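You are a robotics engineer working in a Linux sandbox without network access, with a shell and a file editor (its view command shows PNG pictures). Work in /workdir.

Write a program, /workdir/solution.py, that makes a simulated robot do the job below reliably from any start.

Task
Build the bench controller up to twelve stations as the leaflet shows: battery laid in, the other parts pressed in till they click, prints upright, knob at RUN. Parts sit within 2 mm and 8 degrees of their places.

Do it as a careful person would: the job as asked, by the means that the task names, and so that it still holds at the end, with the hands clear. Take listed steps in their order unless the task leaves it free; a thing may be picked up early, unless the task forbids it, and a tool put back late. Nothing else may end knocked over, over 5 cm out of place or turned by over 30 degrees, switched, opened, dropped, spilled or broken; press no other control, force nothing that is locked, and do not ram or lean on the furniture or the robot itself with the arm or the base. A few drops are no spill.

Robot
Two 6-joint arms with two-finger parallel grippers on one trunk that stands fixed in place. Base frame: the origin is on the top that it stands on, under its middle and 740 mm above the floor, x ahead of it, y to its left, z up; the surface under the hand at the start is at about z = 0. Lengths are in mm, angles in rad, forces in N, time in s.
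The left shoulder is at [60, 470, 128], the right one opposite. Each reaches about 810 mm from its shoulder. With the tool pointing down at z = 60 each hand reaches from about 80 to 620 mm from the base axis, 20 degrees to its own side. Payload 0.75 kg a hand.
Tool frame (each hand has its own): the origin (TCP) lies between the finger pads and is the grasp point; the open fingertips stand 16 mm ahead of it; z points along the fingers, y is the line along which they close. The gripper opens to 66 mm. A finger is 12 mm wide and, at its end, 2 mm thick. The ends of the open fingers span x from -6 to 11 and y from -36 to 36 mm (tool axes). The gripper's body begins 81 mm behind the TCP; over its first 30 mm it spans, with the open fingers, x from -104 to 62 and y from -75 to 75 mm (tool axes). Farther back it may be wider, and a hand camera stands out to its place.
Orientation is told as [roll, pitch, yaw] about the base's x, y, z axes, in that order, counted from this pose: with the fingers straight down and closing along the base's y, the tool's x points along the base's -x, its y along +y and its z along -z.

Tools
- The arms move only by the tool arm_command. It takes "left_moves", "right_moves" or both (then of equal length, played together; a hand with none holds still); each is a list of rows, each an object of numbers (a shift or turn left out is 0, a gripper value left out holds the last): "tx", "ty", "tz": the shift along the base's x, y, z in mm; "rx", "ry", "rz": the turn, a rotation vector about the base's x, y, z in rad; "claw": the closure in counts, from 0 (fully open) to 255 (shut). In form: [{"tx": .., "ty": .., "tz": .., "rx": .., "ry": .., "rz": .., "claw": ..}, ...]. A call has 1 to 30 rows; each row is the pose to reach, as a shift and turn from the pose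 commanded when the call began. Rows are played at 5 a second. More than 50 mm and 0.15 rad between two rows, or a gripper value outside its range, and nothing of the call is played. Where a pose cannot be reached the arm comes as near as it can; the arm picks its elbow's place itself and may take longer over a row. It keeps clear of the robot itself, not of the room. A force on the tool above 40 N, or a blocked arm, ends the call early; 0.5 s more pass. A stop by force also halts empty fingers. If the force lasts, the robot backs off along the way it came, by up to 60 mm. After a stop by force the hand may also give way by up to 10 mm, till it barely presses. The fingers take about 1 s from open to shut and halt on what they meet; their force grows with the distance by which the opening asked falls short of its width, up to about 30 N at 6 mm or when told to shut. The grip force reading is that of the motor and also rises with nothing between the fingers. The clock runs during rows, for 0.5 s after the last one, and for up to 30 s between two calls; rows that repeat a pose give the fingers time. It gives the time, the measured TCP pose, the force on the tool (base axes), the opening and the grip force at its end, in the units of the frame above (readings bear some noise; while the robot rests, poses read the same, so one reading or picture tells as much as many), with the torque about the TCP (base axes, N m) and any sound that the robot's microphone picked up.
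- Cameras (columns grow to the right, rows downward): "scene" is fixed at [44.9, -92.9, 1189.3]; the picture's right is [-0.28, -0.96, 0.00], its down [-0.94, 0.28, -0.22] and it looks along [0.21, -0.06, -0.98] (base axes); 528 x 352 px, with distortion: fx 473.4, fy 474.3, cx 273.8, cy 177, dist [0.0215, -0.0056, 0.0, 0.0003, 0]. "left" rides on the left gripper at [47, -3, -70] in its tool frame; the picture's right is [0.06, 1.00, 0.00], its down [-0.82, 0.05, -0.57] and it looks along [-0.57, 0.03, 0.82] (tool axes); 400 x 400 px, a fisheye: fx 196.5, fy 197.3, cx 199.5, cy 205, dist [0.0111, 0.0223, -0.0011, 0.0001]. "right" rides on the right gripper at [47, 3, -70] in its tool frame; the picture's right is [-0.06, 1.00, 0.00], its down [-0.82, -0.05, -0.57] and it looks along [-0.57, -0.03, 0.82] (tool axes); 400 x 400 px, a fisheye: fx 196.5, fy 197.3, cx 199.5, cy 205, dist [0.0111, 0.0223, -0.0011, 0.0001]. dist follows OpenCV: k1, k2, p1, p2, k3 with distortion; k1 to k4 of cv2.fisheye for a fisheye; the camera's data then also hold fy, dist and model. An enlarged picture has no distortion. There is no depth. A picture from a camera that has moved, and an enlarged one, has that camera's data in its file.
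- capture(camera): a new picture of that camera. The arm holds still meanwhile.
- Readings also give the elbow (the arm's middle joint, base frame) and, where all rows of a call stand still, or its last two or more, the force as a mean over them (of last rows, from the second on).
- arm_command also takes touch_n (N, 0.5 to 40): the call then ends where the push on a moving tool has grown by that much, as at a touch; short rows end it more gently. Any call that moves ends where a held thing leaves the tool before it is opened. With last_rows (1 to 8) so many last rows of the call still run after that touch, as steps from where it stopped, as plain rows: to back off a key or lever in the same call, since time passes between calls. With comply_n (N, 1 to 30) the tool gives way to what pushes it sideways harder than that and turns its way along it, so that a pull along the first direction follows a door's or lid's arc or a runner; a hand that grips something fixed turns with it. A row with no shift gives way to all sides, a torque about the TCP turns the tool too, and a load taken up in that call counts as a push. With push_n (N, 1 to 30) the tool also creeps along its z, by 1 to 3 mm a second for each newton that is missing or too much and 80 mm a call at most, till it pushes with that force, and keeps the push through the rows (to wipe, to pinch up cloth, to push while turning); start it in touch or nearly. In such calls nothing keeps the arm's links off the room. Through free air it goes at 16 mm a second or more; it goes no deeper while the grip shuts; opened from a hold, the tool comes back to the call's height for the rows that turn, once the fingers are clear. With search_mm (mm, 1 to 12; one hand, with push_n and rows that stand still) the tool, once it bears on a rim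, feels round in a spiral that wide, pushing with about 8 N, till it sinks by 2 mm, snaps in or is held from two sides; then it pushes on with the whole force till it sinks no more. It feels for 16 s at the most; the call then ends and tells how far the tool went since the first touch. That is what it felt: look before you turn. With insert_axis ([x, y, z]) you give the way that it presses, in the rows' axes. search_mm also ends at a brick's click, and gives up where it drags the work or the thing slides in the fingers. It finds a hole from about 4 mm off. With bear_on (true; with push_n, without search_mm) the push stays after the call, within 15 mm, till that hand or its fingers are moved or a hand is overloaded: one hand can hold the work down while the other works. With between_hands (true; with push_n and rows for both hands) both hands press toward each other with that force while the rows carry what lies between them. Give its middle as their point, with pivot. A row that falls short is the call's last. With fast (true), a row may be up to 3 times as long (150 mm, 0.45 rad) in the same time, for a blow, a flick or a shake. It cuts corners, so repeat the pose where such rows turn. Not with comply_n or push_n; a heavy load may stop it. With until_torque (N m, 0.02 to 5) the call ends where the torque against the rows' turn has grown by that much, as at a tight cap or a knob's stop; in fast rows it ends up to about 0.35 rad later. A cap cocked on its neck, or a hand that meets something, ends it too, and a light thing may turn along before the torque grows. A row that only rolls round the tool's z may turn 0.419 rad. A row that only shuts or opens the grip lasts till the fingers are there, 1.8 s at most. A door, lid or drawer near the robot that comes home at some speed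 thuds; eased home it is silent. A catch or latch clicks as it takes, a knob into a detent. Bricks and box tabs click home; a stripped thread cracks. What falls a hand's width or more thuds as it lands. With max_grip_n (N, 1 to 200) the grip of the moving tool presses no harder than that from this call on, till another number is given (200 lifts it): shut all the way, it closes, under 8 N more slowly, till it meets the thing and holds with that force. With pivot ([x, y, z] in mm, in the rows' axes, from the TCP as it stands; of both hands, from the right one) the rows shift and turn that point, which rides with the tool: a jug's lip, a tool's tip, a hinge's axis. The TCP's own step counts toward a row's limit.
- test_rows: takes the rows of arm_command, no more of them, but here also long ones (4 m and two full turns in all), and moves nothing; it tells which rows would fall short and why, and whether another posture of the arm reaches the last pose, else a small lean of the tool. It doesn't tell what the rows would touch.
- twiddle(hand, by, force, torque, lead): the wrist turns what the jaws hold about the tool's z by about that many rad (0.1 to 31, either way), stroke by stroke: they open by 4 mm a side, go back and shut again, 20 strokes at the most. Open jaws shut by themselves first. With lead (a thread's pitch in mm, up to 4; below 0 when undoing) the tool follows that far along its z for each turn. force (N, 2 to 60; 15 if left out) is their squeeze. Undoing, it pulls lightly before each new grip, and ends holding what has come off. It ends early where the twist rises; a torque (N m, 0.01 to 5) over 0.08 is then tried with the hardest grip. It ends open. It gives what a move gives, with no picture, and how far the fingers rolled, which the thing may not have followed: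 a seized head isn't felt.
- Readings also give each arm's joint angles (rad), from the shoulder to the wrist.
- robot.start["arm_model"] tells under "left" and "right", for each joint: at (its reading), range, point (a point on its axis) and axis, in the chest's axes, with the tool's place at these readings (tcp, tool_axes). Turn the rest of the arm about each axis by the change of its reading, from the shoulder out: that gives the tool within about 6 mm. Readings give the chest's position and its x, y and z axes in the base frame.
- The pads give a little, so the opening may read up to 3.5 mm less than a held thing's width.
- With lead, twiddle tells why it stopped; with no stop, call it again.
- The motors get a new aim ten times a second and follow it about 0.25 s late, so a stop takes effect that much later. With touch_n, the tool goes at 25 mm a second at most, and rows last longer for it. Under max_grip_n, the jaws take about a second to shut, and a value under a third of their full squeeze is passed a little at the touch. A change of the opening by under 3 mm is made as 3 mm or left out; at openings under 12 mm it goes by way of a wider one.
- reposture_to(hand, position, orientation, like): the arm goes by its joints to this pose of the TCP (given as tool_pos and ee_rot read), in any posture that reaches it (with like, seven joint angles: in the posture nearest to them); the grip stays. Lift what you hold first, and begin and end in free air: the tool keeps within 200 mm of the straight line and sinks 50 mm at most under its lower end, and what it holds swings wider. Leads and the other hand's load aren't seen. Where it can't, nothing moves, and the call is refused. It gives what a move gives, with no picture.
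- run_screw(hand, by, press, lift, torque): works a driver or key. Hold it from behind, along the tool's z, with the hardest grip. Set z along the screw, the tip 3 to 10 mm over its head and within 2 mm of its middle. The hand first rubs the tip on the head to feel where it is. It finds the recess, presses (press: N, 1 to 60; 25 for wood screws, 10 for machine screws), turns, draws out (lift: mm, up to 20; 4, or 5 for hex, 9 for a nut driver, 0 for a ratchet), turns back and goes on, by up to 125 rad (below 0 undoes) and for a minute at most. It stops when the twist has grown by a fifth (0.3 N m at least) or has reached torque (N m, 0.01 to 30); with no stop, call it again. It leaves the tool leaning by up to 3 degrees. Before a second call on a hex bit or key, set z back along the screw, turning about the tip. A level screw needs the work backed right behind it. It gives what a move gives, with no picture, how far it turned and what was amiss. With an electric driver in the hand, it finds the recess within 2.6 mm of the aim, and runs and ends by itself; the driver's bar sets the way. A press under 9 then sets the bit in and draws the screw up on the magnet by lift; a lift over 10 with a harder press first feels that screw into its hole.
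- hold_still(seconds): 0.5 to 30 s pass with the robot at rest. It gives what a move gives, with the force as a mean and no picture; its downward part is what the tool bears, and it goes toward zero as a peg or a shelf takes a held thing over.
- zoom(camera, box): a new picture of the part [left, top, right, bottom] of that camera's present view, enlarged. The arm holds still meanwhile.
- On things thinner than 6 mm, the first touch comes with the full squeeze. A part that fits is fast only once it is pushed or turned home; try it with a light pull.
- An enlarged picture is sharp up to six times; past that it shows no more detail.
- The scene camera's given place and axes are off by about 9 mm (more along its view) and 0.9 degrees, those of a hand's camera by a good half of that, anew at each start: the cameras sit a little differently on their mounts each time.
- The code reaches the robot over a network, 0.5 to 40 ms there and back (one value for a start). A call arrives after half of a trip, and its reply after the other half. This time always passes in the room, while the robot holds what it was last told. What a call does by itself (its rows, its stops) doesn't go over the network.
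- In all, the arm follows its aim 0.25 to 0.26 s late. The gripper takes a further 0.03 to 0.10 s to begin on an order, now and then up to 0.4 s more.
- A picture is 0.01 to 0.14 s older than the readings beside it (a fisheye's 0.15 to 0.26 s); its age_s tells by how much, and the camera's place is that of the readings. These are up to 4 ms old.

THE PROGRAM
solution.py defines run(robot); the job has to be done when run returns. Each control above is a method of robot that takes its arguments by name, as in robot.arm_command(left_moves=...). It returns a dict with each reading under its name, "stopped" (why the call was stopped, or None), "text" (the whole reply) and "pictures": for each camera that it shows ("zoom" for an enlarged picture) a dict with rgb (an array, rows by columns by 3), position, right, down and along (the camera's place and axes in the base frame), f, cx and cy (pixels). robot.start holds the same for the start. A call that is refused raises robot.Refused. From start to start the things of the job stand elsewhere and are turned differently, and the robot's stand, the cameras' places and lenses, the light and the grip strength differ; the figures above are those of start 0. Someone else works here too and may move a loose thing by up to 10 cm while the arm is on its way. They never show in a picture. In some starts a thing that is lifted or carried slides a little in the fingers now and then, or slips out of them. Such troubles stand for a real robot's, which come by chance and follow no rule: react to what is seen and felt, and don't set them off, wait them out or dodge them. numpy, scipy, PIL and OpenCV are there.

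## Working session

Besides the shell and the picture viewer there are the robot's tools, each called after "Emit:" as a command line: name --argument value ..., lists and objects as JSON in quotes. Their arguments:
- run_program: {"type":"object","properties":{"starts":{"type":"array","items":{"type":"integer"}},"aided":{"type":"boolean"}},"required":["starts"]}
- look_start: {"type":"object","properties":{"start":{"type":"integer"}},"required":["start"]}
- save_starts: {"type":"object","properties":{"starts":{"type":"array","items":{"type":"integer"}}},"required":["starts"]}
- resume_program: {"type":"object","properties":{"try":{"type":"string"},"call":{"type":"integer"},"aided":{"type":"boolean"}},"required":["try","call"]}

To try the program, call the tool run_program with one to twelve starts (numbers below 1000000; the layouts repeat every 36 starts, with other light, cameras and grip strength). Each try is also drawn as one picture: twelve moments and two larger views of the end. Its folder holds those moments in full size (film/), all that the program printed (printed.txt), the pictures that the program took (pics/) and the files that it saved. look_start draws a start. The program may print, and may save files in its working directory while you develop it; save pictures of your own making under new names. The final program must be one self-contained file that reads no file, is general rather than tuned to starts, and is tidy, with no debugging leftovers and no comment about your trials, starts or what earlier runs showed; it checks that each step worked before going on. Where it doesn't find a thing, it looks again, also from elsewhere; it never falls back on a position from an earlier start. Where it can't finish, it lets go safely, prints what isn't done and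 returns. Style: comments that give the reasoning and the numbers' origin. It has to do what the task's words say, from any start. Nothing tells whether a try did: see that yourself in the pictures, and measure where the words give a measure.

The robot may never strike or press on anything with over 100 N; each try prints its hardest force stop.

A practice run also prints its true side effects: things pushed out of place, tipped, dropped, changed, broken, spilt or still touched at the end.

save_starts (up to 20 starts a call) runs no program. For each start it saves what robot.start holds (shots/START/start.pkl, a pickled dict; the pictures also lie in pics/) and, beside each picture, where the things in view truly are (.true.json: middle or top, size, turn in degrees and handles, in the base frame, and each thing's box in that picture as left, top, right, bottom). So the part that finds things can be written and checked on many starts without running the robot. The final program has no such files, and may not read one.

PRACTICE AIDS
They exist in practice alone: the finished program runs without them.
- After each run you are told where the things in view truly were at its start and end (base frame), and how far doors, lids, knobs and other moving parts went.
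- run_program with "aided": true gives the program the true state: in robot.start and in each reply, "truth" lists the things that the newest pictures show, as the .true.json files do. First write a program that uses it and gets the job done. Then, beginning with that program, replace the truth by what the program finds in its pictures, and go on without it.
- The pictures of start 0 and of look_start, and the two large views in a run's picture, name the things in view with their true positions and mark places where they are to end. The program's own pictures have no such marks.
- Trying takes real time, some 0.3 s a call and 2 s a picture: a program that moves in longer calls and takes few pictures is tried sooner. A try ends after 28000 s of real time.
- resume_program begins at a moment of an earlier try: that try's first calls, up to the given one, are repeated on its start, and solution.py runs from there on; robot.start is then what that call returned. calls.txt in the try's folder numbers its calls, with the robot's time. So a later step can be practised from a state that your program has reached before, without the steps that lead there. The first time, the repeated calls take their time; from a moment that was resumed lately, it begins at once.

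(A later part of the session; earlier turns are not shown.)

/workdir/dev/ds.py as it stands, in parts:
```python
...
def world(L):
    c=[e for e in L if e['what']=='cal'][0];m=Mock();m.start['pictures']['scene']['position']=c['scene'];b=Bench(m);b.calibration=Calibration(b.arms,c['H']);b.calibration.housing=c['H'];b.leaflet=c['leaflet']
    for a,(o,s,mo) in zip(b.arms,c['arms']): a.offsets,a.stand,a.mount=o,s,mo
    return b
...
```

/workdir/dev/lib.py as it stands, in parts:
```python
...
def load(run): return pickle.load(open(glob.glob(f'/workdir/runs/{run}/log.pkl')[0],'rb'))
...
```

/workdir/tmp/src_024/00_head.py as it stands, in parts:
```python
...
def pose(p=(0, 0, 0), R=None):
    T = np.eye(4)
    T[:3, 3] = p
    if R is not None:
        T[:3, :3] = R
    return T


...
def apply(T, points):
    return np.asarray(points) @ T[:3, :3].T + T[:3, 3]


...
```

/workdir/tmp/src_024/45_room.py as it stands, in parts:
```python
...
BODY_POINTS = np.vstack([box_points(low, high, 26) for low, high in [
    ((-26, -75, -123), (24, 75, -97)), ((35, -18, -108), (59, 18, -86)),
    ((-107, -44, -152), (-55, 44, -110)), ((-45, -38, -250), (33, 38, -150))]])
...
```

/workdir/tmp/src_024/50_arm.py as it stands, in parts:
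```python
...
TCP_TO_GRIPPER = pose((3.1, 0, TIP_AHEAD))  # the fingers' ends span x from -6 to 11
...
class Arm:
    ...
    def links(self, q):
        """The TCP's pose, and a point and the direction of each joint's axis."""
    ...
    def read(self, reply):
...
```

Emit:
run_program --starts '[118,89,72,73,75,76]' --aided true

```text
start 118: the program ran to its end; ended at 1474 s after 1053 calls; force stops 0; side effects: none; picture: runs/024_start118/film.png
truly, at the start (base frame, mm): backup battery middle [382.0, 360.0, 9.0], turned -72.0 degrees; two-station module middle [510.0, 2.0, 11.0], turned 46.0 degrees; two-station module middle [374.0, 281.0, 11.0], turned 180.0 degrees; two-station module middle [384.0, 493.0, 11.0], turned -49.0 degrees; two-station module middle [110.0, 105.0, 11.0], turned -78.0 degrees; two-station module middle [455.0, 214.0, 11.0], turned -153.0 degrees; two-station module middle [321.0, 138.0, 11.0], turned 128.0 degrees; green terminal block middle [203.0, -435.0, 10.0], turned -171.0 degrees; green terminal block middle [248.0, -477.0, 10.0], turned -129.0 degrees; green terminal block middle [161.0, -125.0, 10.0], turned 118.0 degrees; green terminal block middle [487.0, -257.0, 10.0], turned -91.0 degrees; green terminal block middle [417.0, -399.0, 10.0], turned 150.0 degrees; green terminal block middle [313.0, -389.0, 10.0], turned 120.0 degrees; white terminal block middle [313.0, -266.0, 10.0], turned -22.0 degrees; blue fuse carrier middle [172.0, 290.0, 8.0], turned -169.0 degrees; orange sensor link middle [533.0, 88.0, 9.0], turned -165.0 degrees
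truly, at the end (base frame, mm): backup battery middle [421.0, 60.0, 77.0], turned -90.0 degrees; two-station module middle [319.0, -174.0, 62.0], turned -90.0 degrees; two-station module middle [319.0, -84.0, 62.0], turned -90.0 degrees; two-station module middle [319.0, -144.0, 62.0], turned -89.0 degrees; two-station module middle [319.0, -24.0, 62.0], turned -90.0 degrees; two-station module middle [319.0, -114.0, 62.0], turned -90.0 degrees; two-station module middle [319.0, -54.0, 62.0], turned -90.0 degrees; green terminal block middle [272.0, -24.0, 68.0], turned -91.0 degrees; green terminal block middle [272.0, -174.0, 68.0], turned -90.0 degrees; green terminal block middle [272.0, -84.0, 68.0], turned -91.0 degrees; blue fuse carrier middle [319.0, 6.0, 57.0], turned -90.0 degrees; orange sensor link middle [358.0, 60.0, 77.0], turned -90.0 degrees; red blanking cap middle [269.0, 60.0, 77.0], turned -74.0 degrees; red blanking cap middle [311.0, 60.0, 77.0], turned -102.0 degrees; selector knob middle [413.0, -138.0, 88.0], turned -90.0 degrees; wiring cover middle [303.0, -84.0, 91.0], turned -90.0 degrees
At the bay 2: the module has slid in the fingers.
At the bay 6: the fingers did not get round the module.
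At the bay 6: stopped in row 5 (left hand): the held thing left the tool.
At the sensor link: the sensor link has slid in the fingers.
At the sensor link: the sensor link has slid in the fingers.
All parts are fitted.

start 89: the program ran to its end; ended at 1509 s after 1057 calls; force stops 0; side effects: none; picture: runs/024_start89/film.png
truly, at the start (base frame, mm): backup battery middle [439.0, 378.0, 9.0], turned 81.0 degrees; two-station module middle [580.0, 422.0, 11.0], turned 149.0 degrees; two-station module middle [415.0, 264.0, 11.0], turned -110.0 degrees; two-station module middle [154.0, 255.0, 11.0], turned -14.0 degrees; two-station module middle [262.0, 301.0, 11.0], turned 79.0 degrees; two-station module middle [44.0, 272.0, 11.0], turned 101.0 degrees; two-station module middle [536.0, 152.0, 11.0], turned 123.0 degrees; green terminal block middle [204.0, -271.0, 10.0], turned -151.0 degrees; green terminal block middle [311.0, -156.0, 10.0], turned -178.0 degrees; green terminal block middle [186.0, -391.0, 10.0], turned 143.0 degrees; green terminal block middle [534.0, -73.0, 10.0], turned -20.0 degrees; green terminal block middle [170.0, 97.0, 10.0], turned -56.0 degrees; green terminal block middle [146.0, 15.0, 10.0], turned 6.0 degrees; white terminal block middle [178.0, -29.0, 10.0], turned 66.0 degrees; blue fuse carrier middle [226.0, 517.0, 8.0], turned 67.0 degrees; orange sensor link middle [239.0, 356.0, 9.0], turned 137.0 degrees
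truly, at the end (base frame, mm): backup battery middle [422.0, 160.0, 77.0], turned -90.0 degrees; two-station module middle [319.0, -74.0, 62.0], turned -90.0 degrees; two-station module middle [319.0, -14.0, 62.0], turned -90.0 degrees; two-station module middle [319.0, 76.0, 62.0], turned -90.0 degrees; two-station module middle [319.0, 16.0, 62.0], turned -90.0 degrees; two-station module middle [319.0, -44.0, 62.0], turned -90.0 degrees; green terminal block middle [272.0, 46.0, 68.0], turned -90.0 degrees; green terminal block middle [272.0, 76.0, 68.0], turned -90.0 degrees; white terminal block middle [272.0, 106.0, 68.0], turned -91.0 degrees; blue fuse carrier middle [319.0, 106.0, 57.0], turned -90.0 degrees; orange sensor link middle [358.0, 160.0, 77.0], turned -90.0 degrees; red blanking cap middle [269.0, 160.0, 77.0], turned -66.0 degrees; red blanking cap middle [311.0, 160.0, 77.0], turned -74.0 degrees; selector knob middle [413.0, -38.0, 88.0], turned -90.0 degrees; wiring cover middle [303.0, 16.0, 91.0], turned -90.0 degrees
At the bay 2: the module has slid in the fingers.
At the terminal 1: the green block has slid in the fingers.
At the fuse: the left arm fell short.
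At the fuse: the left arm fell short.
At the fuse: the left arm fell short.
At the fuse: the left arm fell short.
At the fuse: the left arm fell short.
All parts are fitted.

start 72: the program ran to its end; ended at 1249 s after 932 calls; force stops 0; side effects: none; picture: runs/024_start72/film.png
truly, at the start (base frame, mm): backup battery middle [522.0, -191.0, 9.0], turned -12.0 degrees; two-station module middle [182.0, 2.0, 11.0], turned 135.0 degrees; two-station module middle [306.0, 117.0, 11.0], turned 97.0 degrees; two-station module middle [570.0, 199.0, 11.0], turned -128.0 degrees; two-station module middle [371.0, 93.0, 11.0], turned -124.0 degrees; two-station module middle [429.0, 219.0, 11.0], turned -104.0 degrees; two-station module middle [519.0, 34.0, 11.0], turned -1.0 degrees; green terminal block middle [230.0, -494.0, 10.0], turned 84.0 degrees; green terminal block middle [184.0, -268.0, 10.0], turned 93.0 degrees; green terminal block middle [513.0, -273.0, 10.0], turned 52.0 degrees; green terminal block middle [586.0, -382.0, 10.0], turned 22.0 degrees; green terminal block middle [218.0, -355.0, 10.0], turned -134.0 degrees; green terminal block middle [187.0, -502.0, 10.0], turned -5.0 degrees; white terminal block middle [358.0, -596.0, 10.0], turned -158.0 degrees; blue fuse carrier middle [584.0, 285.0, 8.0], turned -52.0 degrees; orange sensor link middle [244.0, 51.0, 9.0], turned -88.0 degrees
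truly, at the end (base frame, mm): backup battery middle [421.0, -40.0, 77.0], turned -90.0 degrees; two-station module middle [319.0, -124.0, 62.0], turned -90.0 degrees; two-station module middle [319.0, -154.0, 62.0], turned -90.0 degrees; two-station module middle [319.0, -184.0, 62.0], turned -90.0 degrees; two-station module middle [319.0, -214.0, 62.0], turned -90.0 degrees; green terminal block middle [272.0, -244.0, 68.0], turned -90.0 degrees; orange sensor link middle [358.0, -40.0, 77.0], turned -89.0 degrees; red blanking cap middle [269.0, -40.0, 77.0], turned -46.0 degrees; red blanking cap middle [311.0, -40.0, 77.0], turned 117.0 degrees; selector knob middle [413.0, -238.0, 88.0], turned -91.0 degrees; wiring cover middle [303.0, -184.0, 91.0], turned -90.0 degrees
All parts are fitted.

start 73: the program ran to its end; ended at 1581 s after 1394 calls; force stops 1, the hardest at 42 N; side effects: none; picture: runs/024_start73/film.png
truly, at the start (base frame, mm): backup battery middle [487.0, 339.0, 9.0], turned 12.0 degrees; two-station module middle [328.0, 436.0, 11.0], turned -97.0 degrees; two-station module middle [402.0, 325.0, 11.0], turned -22.0 degrees; two-station module middle [111.0, 137.0, 11.0], turned -96.0 degrees; two-station module middle [183.0, 176.0, 11.0], turned -115.0 degrees; two-station module middle [405.0, 577.0, 11.0], turned -121.0 degrees; two-station module middle [320.0, 271.0, 11.0], turned 123.0 degrees; green terminal block middle [234.0, -370.0, 10.0], turned -56.0 degrees; green terminal block middle [391.0, -184.0, 10.0], turned -100.0 degrees; green terminal block middle [193.0, 95.0, 10.0], turned 42.0 degrees; green terminal block middle [317.0, -189.0, 10.0], turned 120.0 degrees; green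 terminal block middle [156.0, -80.0, 10.0], turned 31.0 degrees; white terminal block middle [257.0, -214.0, 10.0], turned 44.0 degrees; blue fuse carrier middle [301.0, 336.0, 8.0], turned 35.0 degrees; red blanking cap middle [457.0, 235.0, 9.0], turned 129.0 degrees; red blanking cap middle [219.0, 275.0, 9.0], turned 120.0 degrees
truly, at the end (base frame, mm): backup battery middle [421.0, 161.0, 77.0], turned -90.0 degrees; two-station module middle [319.0, -44.0, 62.0], turned -90.0 degrees; two-station module middle [319.0, -14.0, 62.0], turned -90.0 degrees; two-station module middle [319.0, 46.0, 62.0], turned -90.0 degrees; two-station module middle [319.0, 76.0, 62.0], turned -90.0 degrees; two-station module middle [319.0, -74.0, 62.0], turned -90.0 degrees; two-station module middle [319.0, 16.0, 62.0], turned -90.0 degrees; green terminal block middle [272.0, -14.0, 68.0], turned -91.0 degrees; green terminal block middle [272.0, 46.0, 68.0], turned -91.0 degrees; green terminal block middle [272.0, 16.0, 68.0], turned -91.0 degrees; green terminal block middle [272.0, 76.0, 68.0], turned -91.0 degrees; white terminal block middle [272.0, 106.0, 68.0], turned -91.0 degrees; blue fuse carrier middle [319.0, 106.0, 57.0], turned -91.0 degrees; orange sensor link middle [358.0, 160.0, 77.0], turned -90.0 degrees; red blanking cap middle [269.0, 160.0, 77.0], turned 37.0 degrees; red blanking cap middle [311.0, 160.0, 77.0], turned 60.0 degrees
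At the bay 1: the module is not where it was.
At the terminal 4: the green block is not home.
At the cap 2: the cap sits askew in the fingers.
All parts are fitted.

start 75: the program ran to its end; ended at 1355 s after 983 calls; force stops 0; side effects: none; picture: runs/024_start75/film.png
truly, at the start (base frame, mm): backup battery middle [371.0, 459.0, 9.0], turned -79.0 degrees; two-station module middle [467.0, 326.0, 11.0], turned 34.0 degrees; two-station module middle [220.0, 456.0, 11.0], turned -102.0 degrees; two-station module middle [380.0, 398.0, 11.0], turned -175.0 degrees; two-station module middle [128.0, 208.0, 11.0], turned -88.0 degrees; two-station module middle [237.0, 538.0, 11.0], turned 151.0 degrees; two-station module middle [313.0, 560.0, 11.0], turned -60.0 degrees; green terminal block middle [233.0, -354.0, 10.0], turned 144.0 degrees; green terminal block middle [208.0, -269.0, 10.0], turned -178.0 degrees; green terminal block middle [77.0, -295.0, 10.0], turned 53.0 degrees; green terminal block middle [216.0, -187.0, 10.0], turned 134.0 degrees; green terminal block middle [306.0, -405.0, 10.0], turned 61.0 degrees; green terminal block middle [298.0, -131.0, 10.0], turned 133.0 degrees; white terminal block middle [138.0, -75.0, 10.0], turned 135.0 degrees; blue fuse carrier middle [178.0, 361.0, 8.0], turned -42.0 degrees; orange sensor link middle [145.0, 285.0, 9.0], turned -47.0 degrees
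truly, at the end (base frame, mm): backup battery middle [371.0, 211.0, 77.0], turned -90.0 degrees; two-station module middle [269.0, 66.0, 62.0], turned -90.0 degrees; two-station module middle [269.0, -24.0, 62.0], turned -90.0 degrees; two-station module middle [269.0, 96.0, 62.0], turned -89.0 degrees; two-station module middle [269.0, 36.0, 62.0], turned -90.0 degrees; two-station module middle [269.0, 6.0, 62.0], turned -90.0 degrees; blue fuse carrier middle [269.0, 156.0, 57.0], turned -90.0 degrees; orange sensor link middle [308.0, 210.0, 77.0], turned -91.0 degrees; red blanking cap middle [261.0, 210.0, 77.0], turned -62.0 degrees; red blanking cap middle [219.0, 210.0, 77.0], turned -134.0 degrees; selector knob middle [363.0, 12.0, 88.0], turned -89.0 degrees; wiring cover middle [253.0, 67.0, 91.0], turned -90.0 degrees
All parts are fitted.

start 76: the program ran to its end; ended at 1315 s after 995 calls; force stops 1, the hardest at 40 N; side effects: none; picture: runs/024_start76/film.png
truly, at the start (base frame, mm): backup battery middle [521.0, 34.0, 9.0], turned 163.0 degrees; two-station module middle [365.0, 135.0, 11.0], turned -129.0 degrees; two-station module middle [205.0, 153.0, 11.0], turned 87.0 degrees; two-station module middle [520.0, 206.0, 11.0], turned -4.0 degrees; two-station module middle [512.0, 312.0, 11.0], turned -90.0 degrees; two-station module middle [538.0, -66.0, 11.0], turned 36.0 degrees; two-station module middle [163.0, -117.0, 11.0], turned -166.0 degrees; green terminal block middle [170.0, -243.0, 10.0], turned -45.0 degrees; green terminal block middle [318.0, -576.0, 10.0], turned 138.0 degrees; green terminal block middle [376.0, -383.0, 10.0], turned -154.0 degrees; green terminal block middle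 [515.0, -232.0, 10.0], turned 100.0 degrees; green terminal block middle [94.0, -608.0, 10.0], turned -164.0 degrees; green terminal block middle [232.0, -665.0, 10.0], turned -47.0 degrees; white terminal block middle [307.0, -374.0, 10.0], turned -29.0 degrees; blue fuse carrier middle [442.0, 143.0, 8.0], turned 71.0 degrees; orange sensor link middle [296.0, 290.0, 9.0], turned -112.0 degrees
truly, at the end (base frame, mm): backup battery middle [421.0, -40.0, 77.0], turned -90.0 degrees; two-station module middle [319.0, -184.0, 62.0], turned -90.0 degrees; two-station module middle [319.0, -154.0, 62.0], turned -90.0 degrees; two-station module middle [319.0, -274.0, 62.0], turned -90.0 degrees; green terminal block middle [272.0, -184.0, 68.0], turned -90.0 degrees; blue fuse carrier middle [319.0, -94.0, 57.0], turned -90.0 degrees; orange sensor link middle [358.0, -40.0, 77.0], turned -90.0 degrees; red blanking cap middle [311.0, -40.0, 77.0], turned -8.0 degrees; red blanking cap middle [269.0, -40.0, 77.0], turned 1.0 degrees; selector knob middle [413.0, -238.0, 88.0], turned -89.0 degrees; wiring cover middle [303.0, -183.0, 91.0], turned -90.0 degrees
All parts are fitted.
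```

```bash
cd /workdir && grep -n -B4 -A1 "SETBACK fuse" runs/024_start89/trace.txt | cut -c1-330 | head -70; cat dev/calls.py
```

```text
247- 748 1061.4 plan cost 8.0
248- 748 1061.4 CARRY fuse left w 30 [225.1 517.3   7.8] -> [415. 570.   0.] tilts [39, 51] lead 40
249- 754 1071.9 pre 0.80 [ 0.1  0.4  0.1 -0.2  0.   0.1] miss [ 0.9 -5.9 22.9] 47.9
250- 755 1072.6    > left hand out of reach, approached as far as the arm can: row 1 (row 1: the arm would meet the robot's body; short by 7.0 mm and 0.0 rad)
251: 755 1072.6 SETBACK fuse the left arm fell short
252- 756 1074.4 plan cost 8.1
--
254- 760 1084.0 second look True 39.68382920169269
255- 763 1088.8 plan cost 8.0
256- 763 1088.8 CARRY fuse left w 30 [224.9 517.3   8. ] -> [100. 105.   0.] tilts [51, 39] lead 63
257- 767 1097.7    > left hand out of reach, approached as far as the arm can: row 3 (row 3: the arm would meet the robot's body; short by 9.0 mm and 0.0 rad)
258: 767 1097.7 SETBACK fuse the left arm fell short
259- 768 1099.4 plan cost 10.8
260- 768 1099.4 CARRY fuse left w 30 [225.5 517.8   7.5] -> [100. 105.   0.] tilts [51, 39] lead 105
261- 772 1105.5    > left hand out of reach, approached as far as the arm can: row 3 (row 3: the arm would meet the robot's body; short by 9.0 mm and 0.0 rad)
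262: 772 1105.5 SETBACK fuse the left arm fell short
263- 773 1107.2 plan cost 13.9
264- 773 1107.2 CARRY fuse left w 30 [225.4 517.8   7.7] -> [415. 570.   0.] tilts [39, 51] lead 152
265- 780 1119.6 pre 0.80 [ 0.1  0.1  0.1 -0.2  0.   0.2] miss [-0.5 -6.2 20. ] 47.9
266- 781 1120.4    > left hand out of reach, approached as far as the arm can: row 1 (row 1: the arm would meet the robot's body; short by 6.0 mm and 0.0 rad)
267: 781 1120.4 SETBACK fuse the left arm fell short
268- 782 1122.1 plan cost 18.6
--
270- 786 1131.9 second look True 39.94011638805033
271- 789 1136.6 plan cost 18.8
272- 789 1136.6 CARRY fuse left w 30 [225.2 517.3   8. ] -> [100. 105.   0.] tilts [51, 39] lead 63
273- 793 1145.7    > left hand out of reach, approached as far as the arm can: row 3 (row 3: the arm would meet the robot's body; short by 8.0 mm and 0.0 rad)
274: 793 1145.7 SETBACK fuse the left arm fell short
275- 793 1145.7 plan cost 10.5
exec(open('/workdir/dev/ds.py').read())
# usage: calls.py run n0 n1
a=sys.argv;L=load(a[1]);b=world(L)
for e in L:
    if e['what']=='call' and int(a[2])<=e['n']<=int(a[3]):
        r=e['r'];kw=e['kw']
        s='left' if 'left_moves' in kw else 'right' if 'right_moves' in kw else None
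        if s is None: print(e['n'],e['name'],r.get('heard') or '');continue
        A=b.arms[s=='right'];A.read(r);G=A.gripper();rows=kw[s+'_moves']
        print(e['n'],s[0],len(rows),'last',np.array([rows[-1][k] for k in('tx','ty','tz')]).round(1),'claw',rows[0].get('claw'),'G',G[:3,3].round(1),'z',G[:3,2],'q',A.q.round(3).tolist(),'F',r[s+'_contact_force'],'w',r[s+'_grip_width'],r.get('heard') or '',(r['stopped'] or '')[:30],'OUT' if 'out of reach' in r['text'] else '')
```

View /workdir/runs/024_start89/film.png

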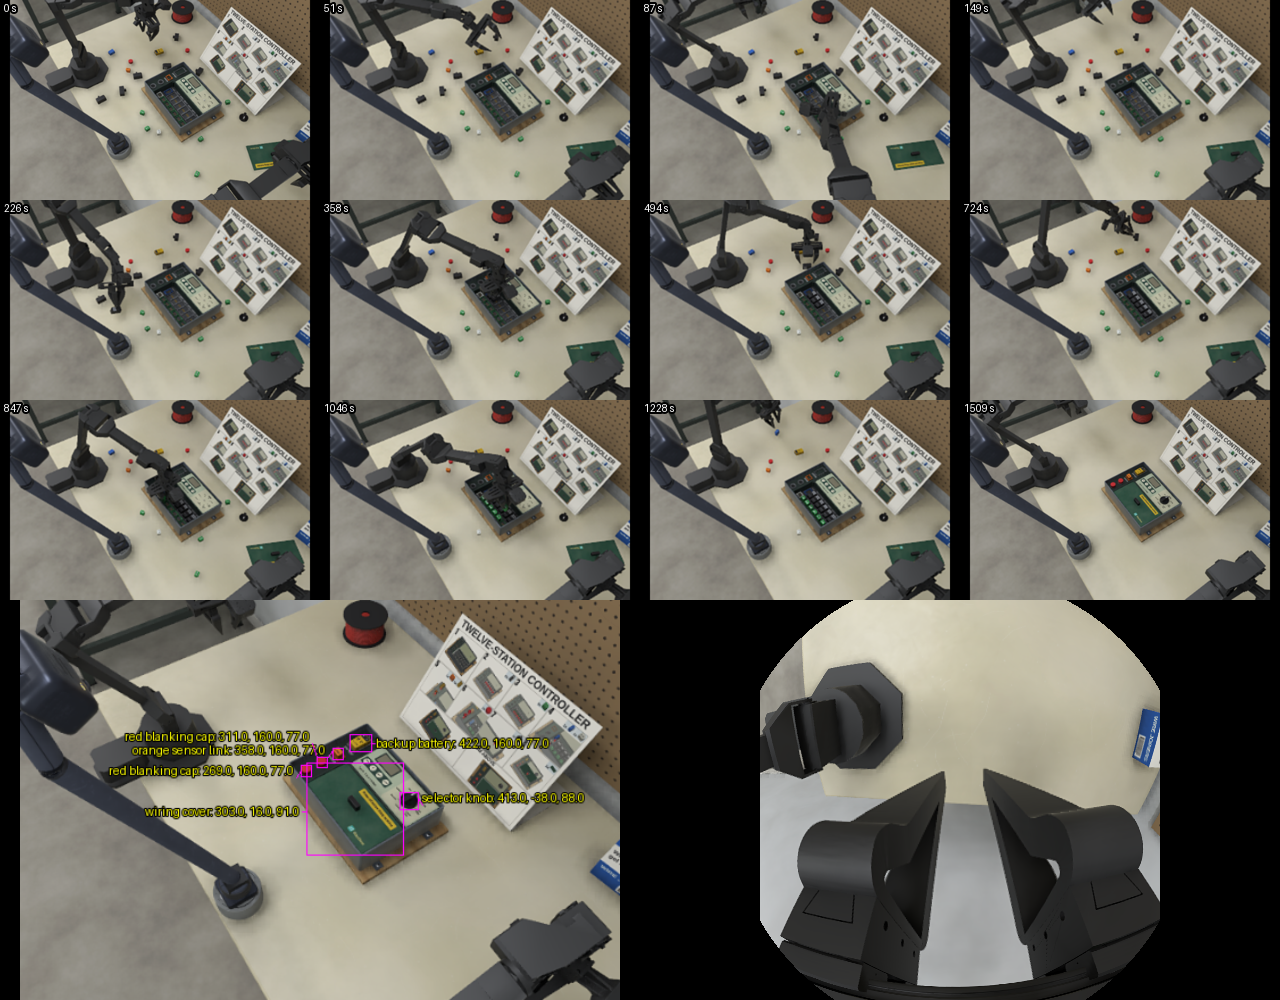

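```bash
cd /workdir && cat src/40_gripper.py src/45_room.py dev/ds.py; grep -c "robot's body" runs/0[12]*/trace.txt | grep -v ":0"
```

```text
# ---------------------------------------------------------------------------------------------
# The gripper. Here its frame has the origin midway between the fingertips, 16 mm ahead of the
# TCP, since the fingers toe in and grip with their ends.
# ---------------------------------------------------------------------------------------------

TIP_AHEAD = 16.0
FULL_OPENING = 66.0
DOWN = np.diag([-1.0, 1.0, -1.0])  # the tool's axes at roll, pitch and yaw 0


def finger_solids(opening, length=60.0):
    """The two wedges, as fitted to their outlines in the hand cameras."""
    def ring(side, back):
        near, far = 5.1 + 0.215 * back, -5.1 - 0.337 * back
        inner, outer = opening / 2 + 0.08 + 0.096 * back, opening / 2 + 1.5 + 0.437 * back
        return level(rect((near + far) / 2, side * (inner + outer) / 2, near - far, outer - inner), -back)
    return [Solid(ring(side, length), ring(side, 0)) for side in (-1, 1)]


def find_fingers(picture, opening):
    """The gripper's pose in a picture whose camera pose is given in the gripper's own frame."""
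    shape = Shape(finger_solids(opening, 36), spacing=1.5)
    shape.sharp[:] = False  # black on black: only the outlines show, and not those of the cut ends
    shape.contrast[:] = unit(DARKER)
    shape.tag = np.where(shape.axis[:, 2] < -35, 'cut', '')
    hold = stiffness([4, 4, 4, 0.006, 0.006, 0.006], inv(picture.camera))  # the mount's stated errors
    fits = [fit_edges(picture, shape, pose(shift), hold, 24, covered=['cut'], prior=np.eye(4))
            for shift in [(0, 0, 0), (6, 0, 0), (-6, 0, 0), (0, 6, 0), (0, -6, 0)]]
    return max(fits, key=lambda fit: fit.support)


# ---------------------------------------------------------------------------------------------
# Keeping clear: the hand is a cloud of points and all else is boxes.
# ---------------------------------------------------------------------------------------------

def box_points(low, high, spacing):
    """A grid of points on a box's faces."""
    axes = [np.linspace(a, b, math.ceil((b - a) / spacing) + 1) for a, b in zip(low, high)]
    grid = np.array(list(itertools.product(*axes)))
    return grid[((grid == low) | (grid == high)).any(1)]


# The gripper's body within its stated bounds, as the other hand's camera shows it: the rail, the
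# camera, the bracket opposite, and the motors up to the wrist.
BODY_POINTS = np.vstack([box_points(low, high, 26) for low, high in [
    ((-26, -75, -123), (24, 75, -97)), ((35, -18, -108), (59, 18, -86)),
    ((-107, -44, -152), (-55, 44, -110)), ((-45, -38, -250), (33, 38, -150))]])
# One shut finger's inner and outer face; it widens toward its carriage, which is 58 mm wide.
FINGER_POINTS = np.array([
    (side * min(5.1 + taper * back, 29), y, -back) for back in (0, 3, 6, 10, 14, 19, 25, 32, 42, 54, 68, 84)
    for y, taper in ((0.096 * back, 0.337), (1.5 + 0.437 * back, 0.215)) for side in (-1, 0, 1)])


def finger_points(opening):
    one = FINGER_POINTS + EY * opening / 2
    return np.vstack([one, one * [1, -1, 1]])


def box(T, corners, padding=0.0):
    """An obstacle: the box around corners that are given in the frame T, padded all round."""
    low, high = np.min(corners, 0), np.max(corners, 0)
    return inv(T @ pose((low + high) / 2)), (high - low) / 2, padding


class Room:
    """The obstacles at one moment; the bench itself is the plane z = 0."""

    def __init__(self, boxes):
        self.frames, self.halves, self.paddings = map(np.array, zip(*boxes))

    def distances(self, points, which=slice(None)):
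        frames = self.frames[which]
        out = np.abs(frames[:, :3, :3] @ points.T + frames[:, :3, 3:]) - self.halves[which, :, None]
        return (np.sqrt((np.maximum(out, 0) ** 2).sum(1)) + np.minimum(out.max(1), 0)
                - self.paddings[which, None])

    def clearance(self, points):
        """The least distance of the points from the boxes, told up to 30 mm."""
        middle = points.mean(0, keepdims=True)
        near = self.distances(middle)[:, 0] < np.linalg.norm(points - middle, axis=1).max() + 30
        return self.distances(points, near).min(initial=30)

    def hides(self, points, eye, grow=0.0):
        """Which points lie in or behind a box, grown by that much, as seen from the eye."""
        hidden = np.zeros(len(points), bool)
        for frame, half in zip(self.frames, self.halves + grow):
            start = apply(frame, points)
            way = apply(frame, eye) - start + 1e-9
            a, b = (-half - start) / way, (half - start) / way
            hidden |= np.minimum(a, b).max(1, initial=0) < np.maximum(a, b).min(1, initial=1)
        return hidden


def column(T, radius, low, high, padding=0.0):
    """An eight-sided obstacle round the z axis of T, as four crossed boxes."""
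    return [box(T @ pose(R=turn(EZ * k * 45 * DEG)), [(-radius, -0.41 * radius, low), (radius, 0.41 * radius, high)],
                padding) for k in range(4)]


def fixture_boxes(shoulders):
    """The camera mast, whose boom leans back by 17 degrees, and the arms' feet and motors."""
    mast = pose(np.mean(shoulders, 0) * [1, 1, 0] - EX * 60)
    boxes = [*column(mast, 53, 0, 70),
             box(mast @ pose(EZ * 70, turn(EY * -17 * DEG)), [(-25, -25, 0), (25, 25, 600)], 10)]
    for shoulder in shoulders:  # the robot won't bring a hand within about 97 mm of an arm's axis
        foot = pose(shoulder * [1, 1, 0])
        boxes += column(foot, 103, 0, 20) + column(foot, 70, 0, 165, 24)
    return boxes


def housing_boxes(housing, leaflet, hollow):
    """The housing on its board, and what stands behind it.

    Its thin walls could pass between the hand's points, so it is hollow only for reaching in.
    """
    solids = [prism(rect(0, 0, *HOUSING_SIZE), 0, 52 if hollow else RIM_Z), prism(rect(0, 0, 342, 240), 0, 15),
              prism(rect(88, 58, 6, 6), 0, 88)]
    if hollow:  # the walls, the terminals' ledge, the sockets on the left deck and the cover's posts
        solids += [*HOUSING.screens, prism(rect(34, -83, 208, 23), 0, 64), prism(rect(34, -98, 208, 9), 0, 60),
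                   prism(rect(-110, -3, 32, 194), 0, 73.5)]
        solids += [prism(rect(x, y, 7, 7), 0, 80) for x in (-70, 138.5) for y in (-104, -1)]
    # A carton and a spool are kept in the bench's back corners; each is given 15 mm all round.
    solids.append(prism(rect(472, 368, 160, 125), 0, 80))
    boxes = [box(housing, solid.corners) for solid in solids] + column(housing @ pose((-515, 372, 0)), 80, 0, 105)
    if not hollow:  # its corners could poke between the hand's points, so they are padded by half their spacing
        boxes += [box(housing, [corner], 13) for corner in level(rect(0, 0, *HOUSING_SIZE), RIM_Z)]
    return boxes + [box(housing @ leaflet, [(-212, 0, -150), (212, 310, 0)], 4)]


exec(open('/workdir/dev/lib.py').read())
np.set_printoptions(precision=2,suppress=True,linewidth=200)
NAMES={'backup battery':BATTERY,'two-station module':MODULE,'green terminal block':GREEN_BLOCK,'white terminal block':WHITE_BLOCK,'blue fuse carrier':FUSE,'orange sensor link':LINK,'red blanking cap':CAP}
KIND={k.name:k for k in Scout.KINDS}
def world(L):
    c=[e for e in L if e['what']=='cal'][0];m=Mock();m.start['pictures']['scene']['position']=c['scene'];b=Bench(m);b.calibration=Calibration(b.arms,c['H']);b.calibration.housing=c['H'];b.leaflet=c['leaflet']
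    for a,(o,s,mo) in zip(b.arms,c['arms']): a.offsets,a.stand,a.mount=o,s,mo
    return b
def truths(L):
    out=[]
    for e in L:
        if e['what']=='truth':
            for t in e['truth']:
                k=NAMES.get(t['name'])
                if k is None: k=KNOB if 'knob' in t['name'] else COVER if 'cover' in t['name'] else None
                if k and not any(k is o[0] and np.linalg.norm(o[1]-t['centre'])<6 for o in out): out.append((k,np.array(t['centre']),t['yaw']))
    return out
def arm_at(b,e):
    a=b.arms[e['side']=='right'];a.q=e['q'];a.opening=e['opening'];return a
RUNS=['014_start%d'%k for k in (1,3,6,10,11,13,15)]

def labelled(L):
    """true parts in the run's own frame: (kind, middle, T or None)"""
    T=truths(L);P=[(KIND[n],apply(X,KIND[n].shape.middle),X,lead) for n,X,lead in [e for e in L if e['what']=='parts'][0]['parts']]
    pr=np.array([(t[1][:2],p[1][:2]) for p in P for t in T if t[0] is p[0] and t[0] is not BATTERY and np.linalg.norm(t[1]-p[1])<16])
    M=cv2.estimateAffinePartial2D(pr[:,0].astype('f4'),pr[:,1].astype('f4'))[0]
    out=[(k,np.r_[M@np.r_[c[:2],1],c[2]],yaw) for k,c,yaw in T]
    for k,m,X,lead in P:
        if k in(KNOB,COVER,CAP) and lead>25 and not any(o[0] is k and np.linalg.norm(o[1]-m)<12 for o in out): out.append((k,m,rotvec(X)[2]/DEG))
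    return out
runs/010_start36/trace.txt:10
runs/011_start36/trace.txt:3
runs/014_start10/trace.txt:1
runs/014_start15/trace.txt:1
runs/014_start16/trace.txt:6
runs/015_start16/trace.txt:2
runs/016_start12/trace.txt:5
runs/016_start14/trace.txt:1
runs/018_start48/trace.txt:2
runs/019_start17/trace.txt:5
runs/021_start48/trace.txt:2
runs/021_start49/trace.txt:3
runs/022_start50/trace.txt:1
runs/023_start53/trace.txt:5
runs/024_start89/trace.txt:5
```

```bash
cd /workdir && export OMP_NUM_THREADS=1 && cat > dev/t32.py <<'E'
exec(open('/workdir/dev/ds.py').read())
import re
bad=[];good=[]
for r in sorted(glob.glob('/workdir/runs/01[4-9]_*')+glob.glob('/workdir/runs/02*')):
    try: L=load(r.split('/')[-1]);b=world(L)
    except Exception as ex: continue
    for e in L:
        if e['what']!='call' or e['name']!='arm_command':continue
        s='left' if 'left_moves' in e['kw'] else 'right'
        A=b.arms[s=='right'];A.read(e['r'])
        T,j,_=A.links(A.q);G=pose(-A.shoulder*[1,1,0])@T@TCP_TO_GRIPPER
        if "robot's body" in e['r']['text']:
            m=re.findall(r'short by ([\d.]+) mm',e['r']['text'])
            bad.append((r[-11:],e['n'],A.q.copy(),G,A.opening,m))
        elif 'out of reach' not in e['r']['text'] and math.hypot(*G[:2,3])<330: good.append((r[-11:],e['n'],A.q.copy(),G,A.opening))
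pickle.dump((bad,good),open('/workdir/tmp/body.pkl','wb'))
for n,k,q,G,o,m in bad:
    P=apply(G,BODY_POINTS);rad=np.hypot(*P[:,:2].T);i=rad.argmin()
    print(n,k,q,'tip r %.0f z %.0f'%(math.hypot(*G[:2,3]),G[2,3]),'body r %.0f z %.0f'%(rad[i],P[i,2]),BODY_POINTS[i].round(),m)
print(len(good))
E
python dev/t32.py
```

```text
014_start10 547 [-0.33 -0.18  2.51  0.26  1.42 -0.61] tip r 113 z 57 body r 97 z 156 [ 59.  18. -86.] ['5.0']
014_start15 509 [ 1.3  -0.25  2.52 -0.35  1.35  1.36] tip r 139 z 58 body r 97 z 174 [ 24. -75. -97.] ['3.0']
014_start16 156 [-1.77  0.4   1.25  0.24  2.01 -1.78] tip r 367 z 176 body r 344 z 298 [-26.  75. -97.] ['29.0']
014_start16 285 [-1.99  0.21  1.49  0.56  1.76 -1.38] tip r 370 z 197 body r 310 z 292 [ 24.  75. -97.] ['10.0']
014_start16 286 [-1.97  0.21  1.41  0.57  1.83 -1.28] tip r 373 z 220 body r 313 z 317 [ 24.  75. -97.] ['6.0']
014_start16 287 [-1.96  0.22  1.34  0.57  1.86 -1.18] tip r 377 z 236 body r 317 z 337 [ 24.  75. -97.] ['24.0']
014_start16 288 [-1.95  0.24  1.28  0.58  1.92 -1.08] tip r 378 z 248 body r 322 z 352 [ 24.  75. -97.] ['28.0']
014_start16 289 [-1.95  0.24  1.28  0.58  1.92 -1.08] tip r 378 z 248 body r 322 z 352 [ 24.  75. -97.] ['37.0']
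015_start16 651 [ 1.35 -0.35  2.64 -0.29  1.03 -0.69] tip r 151 z 26 body r 84 z 123 [ 24.  75. -97.] ['6.0']
015_start16 657 [ 1.32 -0.41  2.63 -0.29  1.11  2.41] tip r 151 z 40 body r 83 z 138 [-26. -75. -97.] ['4.0']
016_start12 841 [ 0.73 -0.22  2.76 -0.99  0.77 -0.91] tip r 225 z 15 body r 106 z 98 [ -26.   75. -123.] ['5.0']
016_start12 849 [ 0.73 -0.23  2.76 -1.    0.76 -0.9 ] tip r 225 z 15 body r 106 z 97 [ -26.   75. -123.] ['4.0']
016_start12 857 [ 0.73 -0.23  2.76 -0.99  0.76 -0.9 ] tip r 225 z 15 body r 106 z 97 [ -26.   75. -123.] ['4.0']
016_start12 865 [ 0.73 -0.23  2.76 -0.99  0.77 -0.9 ] tip r 224 z 16 body r 105 z 98 [ -26.   75. -123.] ['4.0']
016_start12 873 [ 0.73 -0.23  2.76 -0.99  0.77 -0.91] tip r 224 z 16 body r 106 z 98 [ -26.   75. -123.] ['4.0']
016_start14 768 [-0.76 -0.33  2.45 -0.09  1.46 -0.01] tip r 123 z 82 body r 104 z 183 [ 59.  18. -86.] ['7.0']
018_start48 837 [ 0.77 -0.25  2.76 -0.95  0.81 -0.92] tip r 220 z 20 body r 102 z 102 [ -26.   75. -123.] ['4.0']
018_start48 857 [ 0.77 -0.24  2.75 -0.95  0.81 -0.91] tip r 220 z 19 body r 102 z 102 [ -26.   75. -123.] ['3.0']
019_start17 770 [-0.57  0.02  2.54  0.62  1.33 -2.71] tip r 167 z 37 body r 106 z 119 [-26.  75. -97.] ['7.0']
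019_start17 779 [-0.46 -0.11  2.59  0.56  1.17  0.57] tip r 167 z 28 body r 98 z 120 [ 24. -75. -97.] ['6.0']
019_start17 791 [-0.57  0.01  2.54  0.62  1.34 -2.71] tip r 167 z 40 body r 105 z 122 [-26.  75. -97.] ['9.0']
019_start17 799 [-0.46 -0.1   2.59  0.56  1.17  0.57] tip r 167 z 27 body r 98 z 119 [ 24. -75. -97.] ['6.0']
019_start17 811 [-0.57  0.01  2.54  0.62  1.34 -2.7 ] tip r 167 z 40 body r 105 z 121 [-26.  75. -97.] ['9.0']
021_start48 726 [ 0.77 -0.24  2.76 -0.96  0.8  -0.91] tip r 220 z 18 body r 102 z 100 [ -26.   75. -123.] ['7.0']
021_start48 740 [ 0.77 -0.25  2.76 -0.95  0.8  -0.92] tip r 220 z 20 body r 102 z 102 [ -26.   75. -123.] ['5.0']
021_start49 349 [-0.66 -0.15  2.38 -0.25  1.53 -0.29] tip r 140 z 82 body r 131 z 186 [ 59.  18. -86.] ['15.0']
021_start49 351 [-0.69 -0.28  2.43 -0.23  1.46 -0.35] tip r 139 z 82 body r 118 z 186 [ 59.  18. -86.] ['13.0']
021_start49 353 [-0.65 -0.1   2.4  -0.26  1.47 -0.28] tip r 140 z 66 body r 132 z 170 [ 59.  18. -86.] ['5.0']
022_start50 239 [-0.4  -0.19  2.4  -0.29  1.54 -0.15] tip r 138 z 87 body r 122 z 188 [ 59.  18. -86.] ['10.0']
023_start53 738 [-0.57  0.02  2.54  0.62  1.35 -2.71] tip r 166 z 40 body r 105 z 121 [-26.  75. -97.] ['9.0']
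023_start53 746 [-0.46 -0.11  2.59  0.56  1.17  0.57] tip r 168 z 28 body r 98 z 120 [ 24. -75. -97.] ['6.0']
023_start53 758 [-0.56  0.01  2.54  0.62  1.35 -2.7 ] tip r 167 z 40 body r 105 z 122 [-26.  75. -97.] ['3.0']
023_start53 766 [-0.46 -0.1   2.58  0.56  1.17  0.57] tip r 168 z 27 body r 100 z 119 [ 24. -75. -97.] ['6.0']
023_start53 778 [-0.57  0.02  2.54  0.62  1.33 -2.71] tip r 168 z 37 body r 106 z 119 [-26.  75. -97.] ['7.0']
024_start89 755 [-0.47 -0.11  2.59  0.56  1.18  0.56] tip r 168 z 30 body r 98 z 121 [ 24. -75. -97.] ['7.0']
024_start89 767 [-0.57  0.02  2.54  0.62  1.34 -2.73] tip r 168 z 37 body r 106 z 118 [-26.  75. -97.] ['9.0']
024_start89 772 [-0.57  0.02  2.54  0.62  1.34 -2.72] tip r 168 z 38 body r 106 z 119 [-26.  75. -97.] ['9.0']
024_start89 781 [-0.46 -0.11  2.59  0.56  1.17  0.57] tip r 166 z 27 body r 97 z 119 [ 24. -75. -97.] ['6.0']
024_start89 793 [-0.57  0.02  2.54  0.62  1.34 -2.72] tip r 168 z 38 body r 105 z 119 [-26.  75. -97.] ['8.0']
6751
```

```bash
cd /workdir && export OMP_NUM_THREADS=1 && cat > dev/t33.py <<'E'
exec(open('/workdir/dev/ds.py').read())
bad,good=pickle.load(open('/workdir/tmp/body.pkl','rb'))
out=[]
for n,k,q,G,o in good:
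    P=apply(G,BODY_POINTS);rad=np.hypot(*P[:,:2].T)+1000*(P[:,2]>195);i=rad.argmin()
    out.append((rad[i],n,k,q,math.hypot(*G[:2,3]),G[2,3],P[i,2],BODY_POINTS[i].round()))
out.sort(key=lambda o:o[0])
for o in out[:60:2]: print('%.0f'%o[0],o[1],o[2],o[3],'tip r %.0f z %.0f bz %.0f'%o[4:7],o[7])
E
python dev/t33.py; sed -n 275,290p runs/024_start89/trace.txt | cut -c1-200
```

```text
65 014_start15 412 [-1.65 -0.29  2.55  0.37  1.42  2.09] tip r 131 z 67 bz 184 [-107.  -44. -110.]
80 015_start16 652 [ 1.34 -0.48  2.57 -0.27  1.25 -0.75] tip r 147 z 69 bz 166 [ 24.  75. -97.]
84 015_start16 648 [ 1.34 -0.38  2.63 -0.28  1.08 -0.71] tip r 150 z 35 bz 132 [ 24.  75. -97.]
85 015_start16 639 [ 1.35 -0.48  2.56 -0.27  1.23 -0.75] tip r 155 z 72 bz 167 [ 24.  75. -97.]
92 017_start16 317 [-1.06 -0.24  2.8  -1.38  0.51  2.05] tip r 258 z 13 bz 188 [  33.  -38. -250.]
92 019_start16 264 [-1.05 -0.23  2.8  -1.38  0.51  2.06] tip r 258 z 13 bz 188 [  33.  -38. -250.]
93 /014_start1 425 [-0.02 -0.68  2.84 -0.88  0.59  0.68] tip r 232 z 69 bz 187 [  33.   38. -200.]
94 019_start36 619 [-0.21 -0.44  2.53  0.01  1.3  -0.06] tip r 129 z 66 bz 164 [ 59.   0. -86.]
94 024_start72 539 [-0.22 -0.44  2.53  0.01  1.3  -0.08] tip r 129 z 67 bz 165 [ 59.  18. -86.]
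94 015_start16 321 [-1.04 -0.22  2.79 -1.38  0.53  2.08] tip r 259 z 12 bz 187 [  33.  -38. -250.]
94 023_start53 740 [-0.42 -0.26  2.57  0.54  1.27  0.69] tip r 167 z 58 bz 150 [ 24. -75. -97.]
95 /015_start0 644 [-0.21 -0.4   2.55  0.01  1.26 -0.08] tip r 129 z 57 bz 155 [ 59.   0. -86.]
95 /016_start0 640 [-0.2  -0.27  2.63  0.01  1.04 -0.07] tip r 130 z 13 bz 111 [ 59.  18. -86.]
95 019_start36 625 [-0.21 -0.27  2.63  0.01  1.04 -0.07] tip r 130 z 12 bz 111 [ 59.   0. -86.]
95 023_start53 760 [-0.42 -0.24  2.57  0.54  1.26  0.68] tip r 168 z 55 bz 148 [ 24. -75. -97.]
95 024_start89 782 [-0.47 -0.26  2.54  0.52  1.35  0.67] tip r 164 z 69 bz 161 [ 24. -75. -97.]
96 /016_start0 633 [-0.2  -0.43  2.53  0.    1.3  -0.09] tip r 131 z 67 bz 165 [ 59.  18. -86.]
96 /016_start0 636 [-0.21 -0.33  2.6   0.01  1.14 -0.07] tip r 130 z 32 bz 131 [ 59.  18. -86.]
96 019_start17 800 [-0.47 -0.25  2.54  0.52  1.35  0.68] tip r 164 z 69 bz 162 [ 24. -75. -97.]
96 024_start89 756 [-0.46 -0.26  2.54  0.52  1.35  0.68] tip r 165 z 72 bz 163 [ 24. -75. -97.]
96 014_start15 506 [ 1.58 -0.24  2.57 -0.47  1.35  1.02] tip r 142 z 59 bz 137 [ 59. -18. -86.]
96 /015_start0 642 [-0.21 -0.26  2.63  0.01  1.05 -0.08] tip r 130 z 12 bz 111 [ 59.  18. -86.]
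96 024_start89 749 [-0.43 -0.26  2.55  0.54  1.3   0.69] tip r 169 z 65 bz 157 [ 24. -75. -97.]
96 023_start53 747 [-0.46 -0.25  2.54  0.53  1.35  0.68] tip r 165 z 69 bz 162 [ 24. -75. -97.]
97 015_start16 774 [ 0.62 -0.46  2.56 -0.11  1.07 -2.11] tip r 177 z 58 bz 163 [-107.   44. -110.]
97 015_start16 773 [ 0.61 -0.32  2.64 -0.1   0.85 -2.12] tip r 178 z 11 bz 119 [-107.   44. -110.]
97 024_start89 778 [-0.46 -0.11  2.59  0.56  1.17  0.57] tip r 166 z 27 bz 119 [ 24. -75. -97.]
97 014_start10 294 [ 0.03 -0.35  2.45  0.57  1.76  0.74] tip r 143 z 147 bz 193 [-26. -75. -97.]
98 023_start53 767 [-0.46 -0.25  2.53  0.52  1.36  0.69] tip r 165 z 71 bz 164 [ 24. -75. -97.]
98 024_start72 542 [-0.2  -0.32  2.59  0.01  1.14 -0.06] tip r 133 z 32 bz 130 [ 59.   0. -86.]
 793 1145.7 plan cost 10.5
 793 1145.7 CARRY fuse left w 21 [225.6 518.    7.6] -> [420.2 579.1   8. ] tilts [13, 13] lead 108
 799 1169.8 pre 0.75 [-0.1  0.  -0.1  0.  -0.1 -0.1] miss [ 2.1  0.5 19.7] 38.9
 801 1172.5 shut 19.7 33.1 [-0.2 -0.   0.3]
 804 1177.9 put [ 3.   0.6 -0.5  0.1 -0.1 -0.1] 3.3
 808 1181.6 plan cost 6.4
 808 1181.6 CARRY fuse left w 30 [418.2 570.2   7.5] -> [415. 570.   0.] tilts [39, 51] lead 3
 811 1188.9 second look True 12.617080296779704
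 814 1192.6 plan cost 6.4
 814 1192.6 CARRY fuse left w 30 [417.6 570.9   7.9] -> [415. 570.   0.] tilts [39, 51] lead 54
 821 1204.8 pre 0.81 [ 0.1  0.3  0.1 -0.1  0.1  0.1] miss [-3.8 -4.9 20. ] 47.9
 823 1207.5 shut 28.8 32.9 [-0.6 -0.  -0.9]
 827 1216.5 put [ 0.4  0.5  1.3  0.1 -0.2 -0.1] 7.3
 831 1220.2 plan cost 1.6
 831 1220.2 CARRY fuse left w 30 [415.2 570.7  10.3] -> [317.8 106.4  46. ] tilts [13, 13] lead 45
 838 1230.7 pre 0.73 [-0.1  0.   0.3  0.2  0.1 -0.3] miss [-1.   2.3 20.5] 47.9
```

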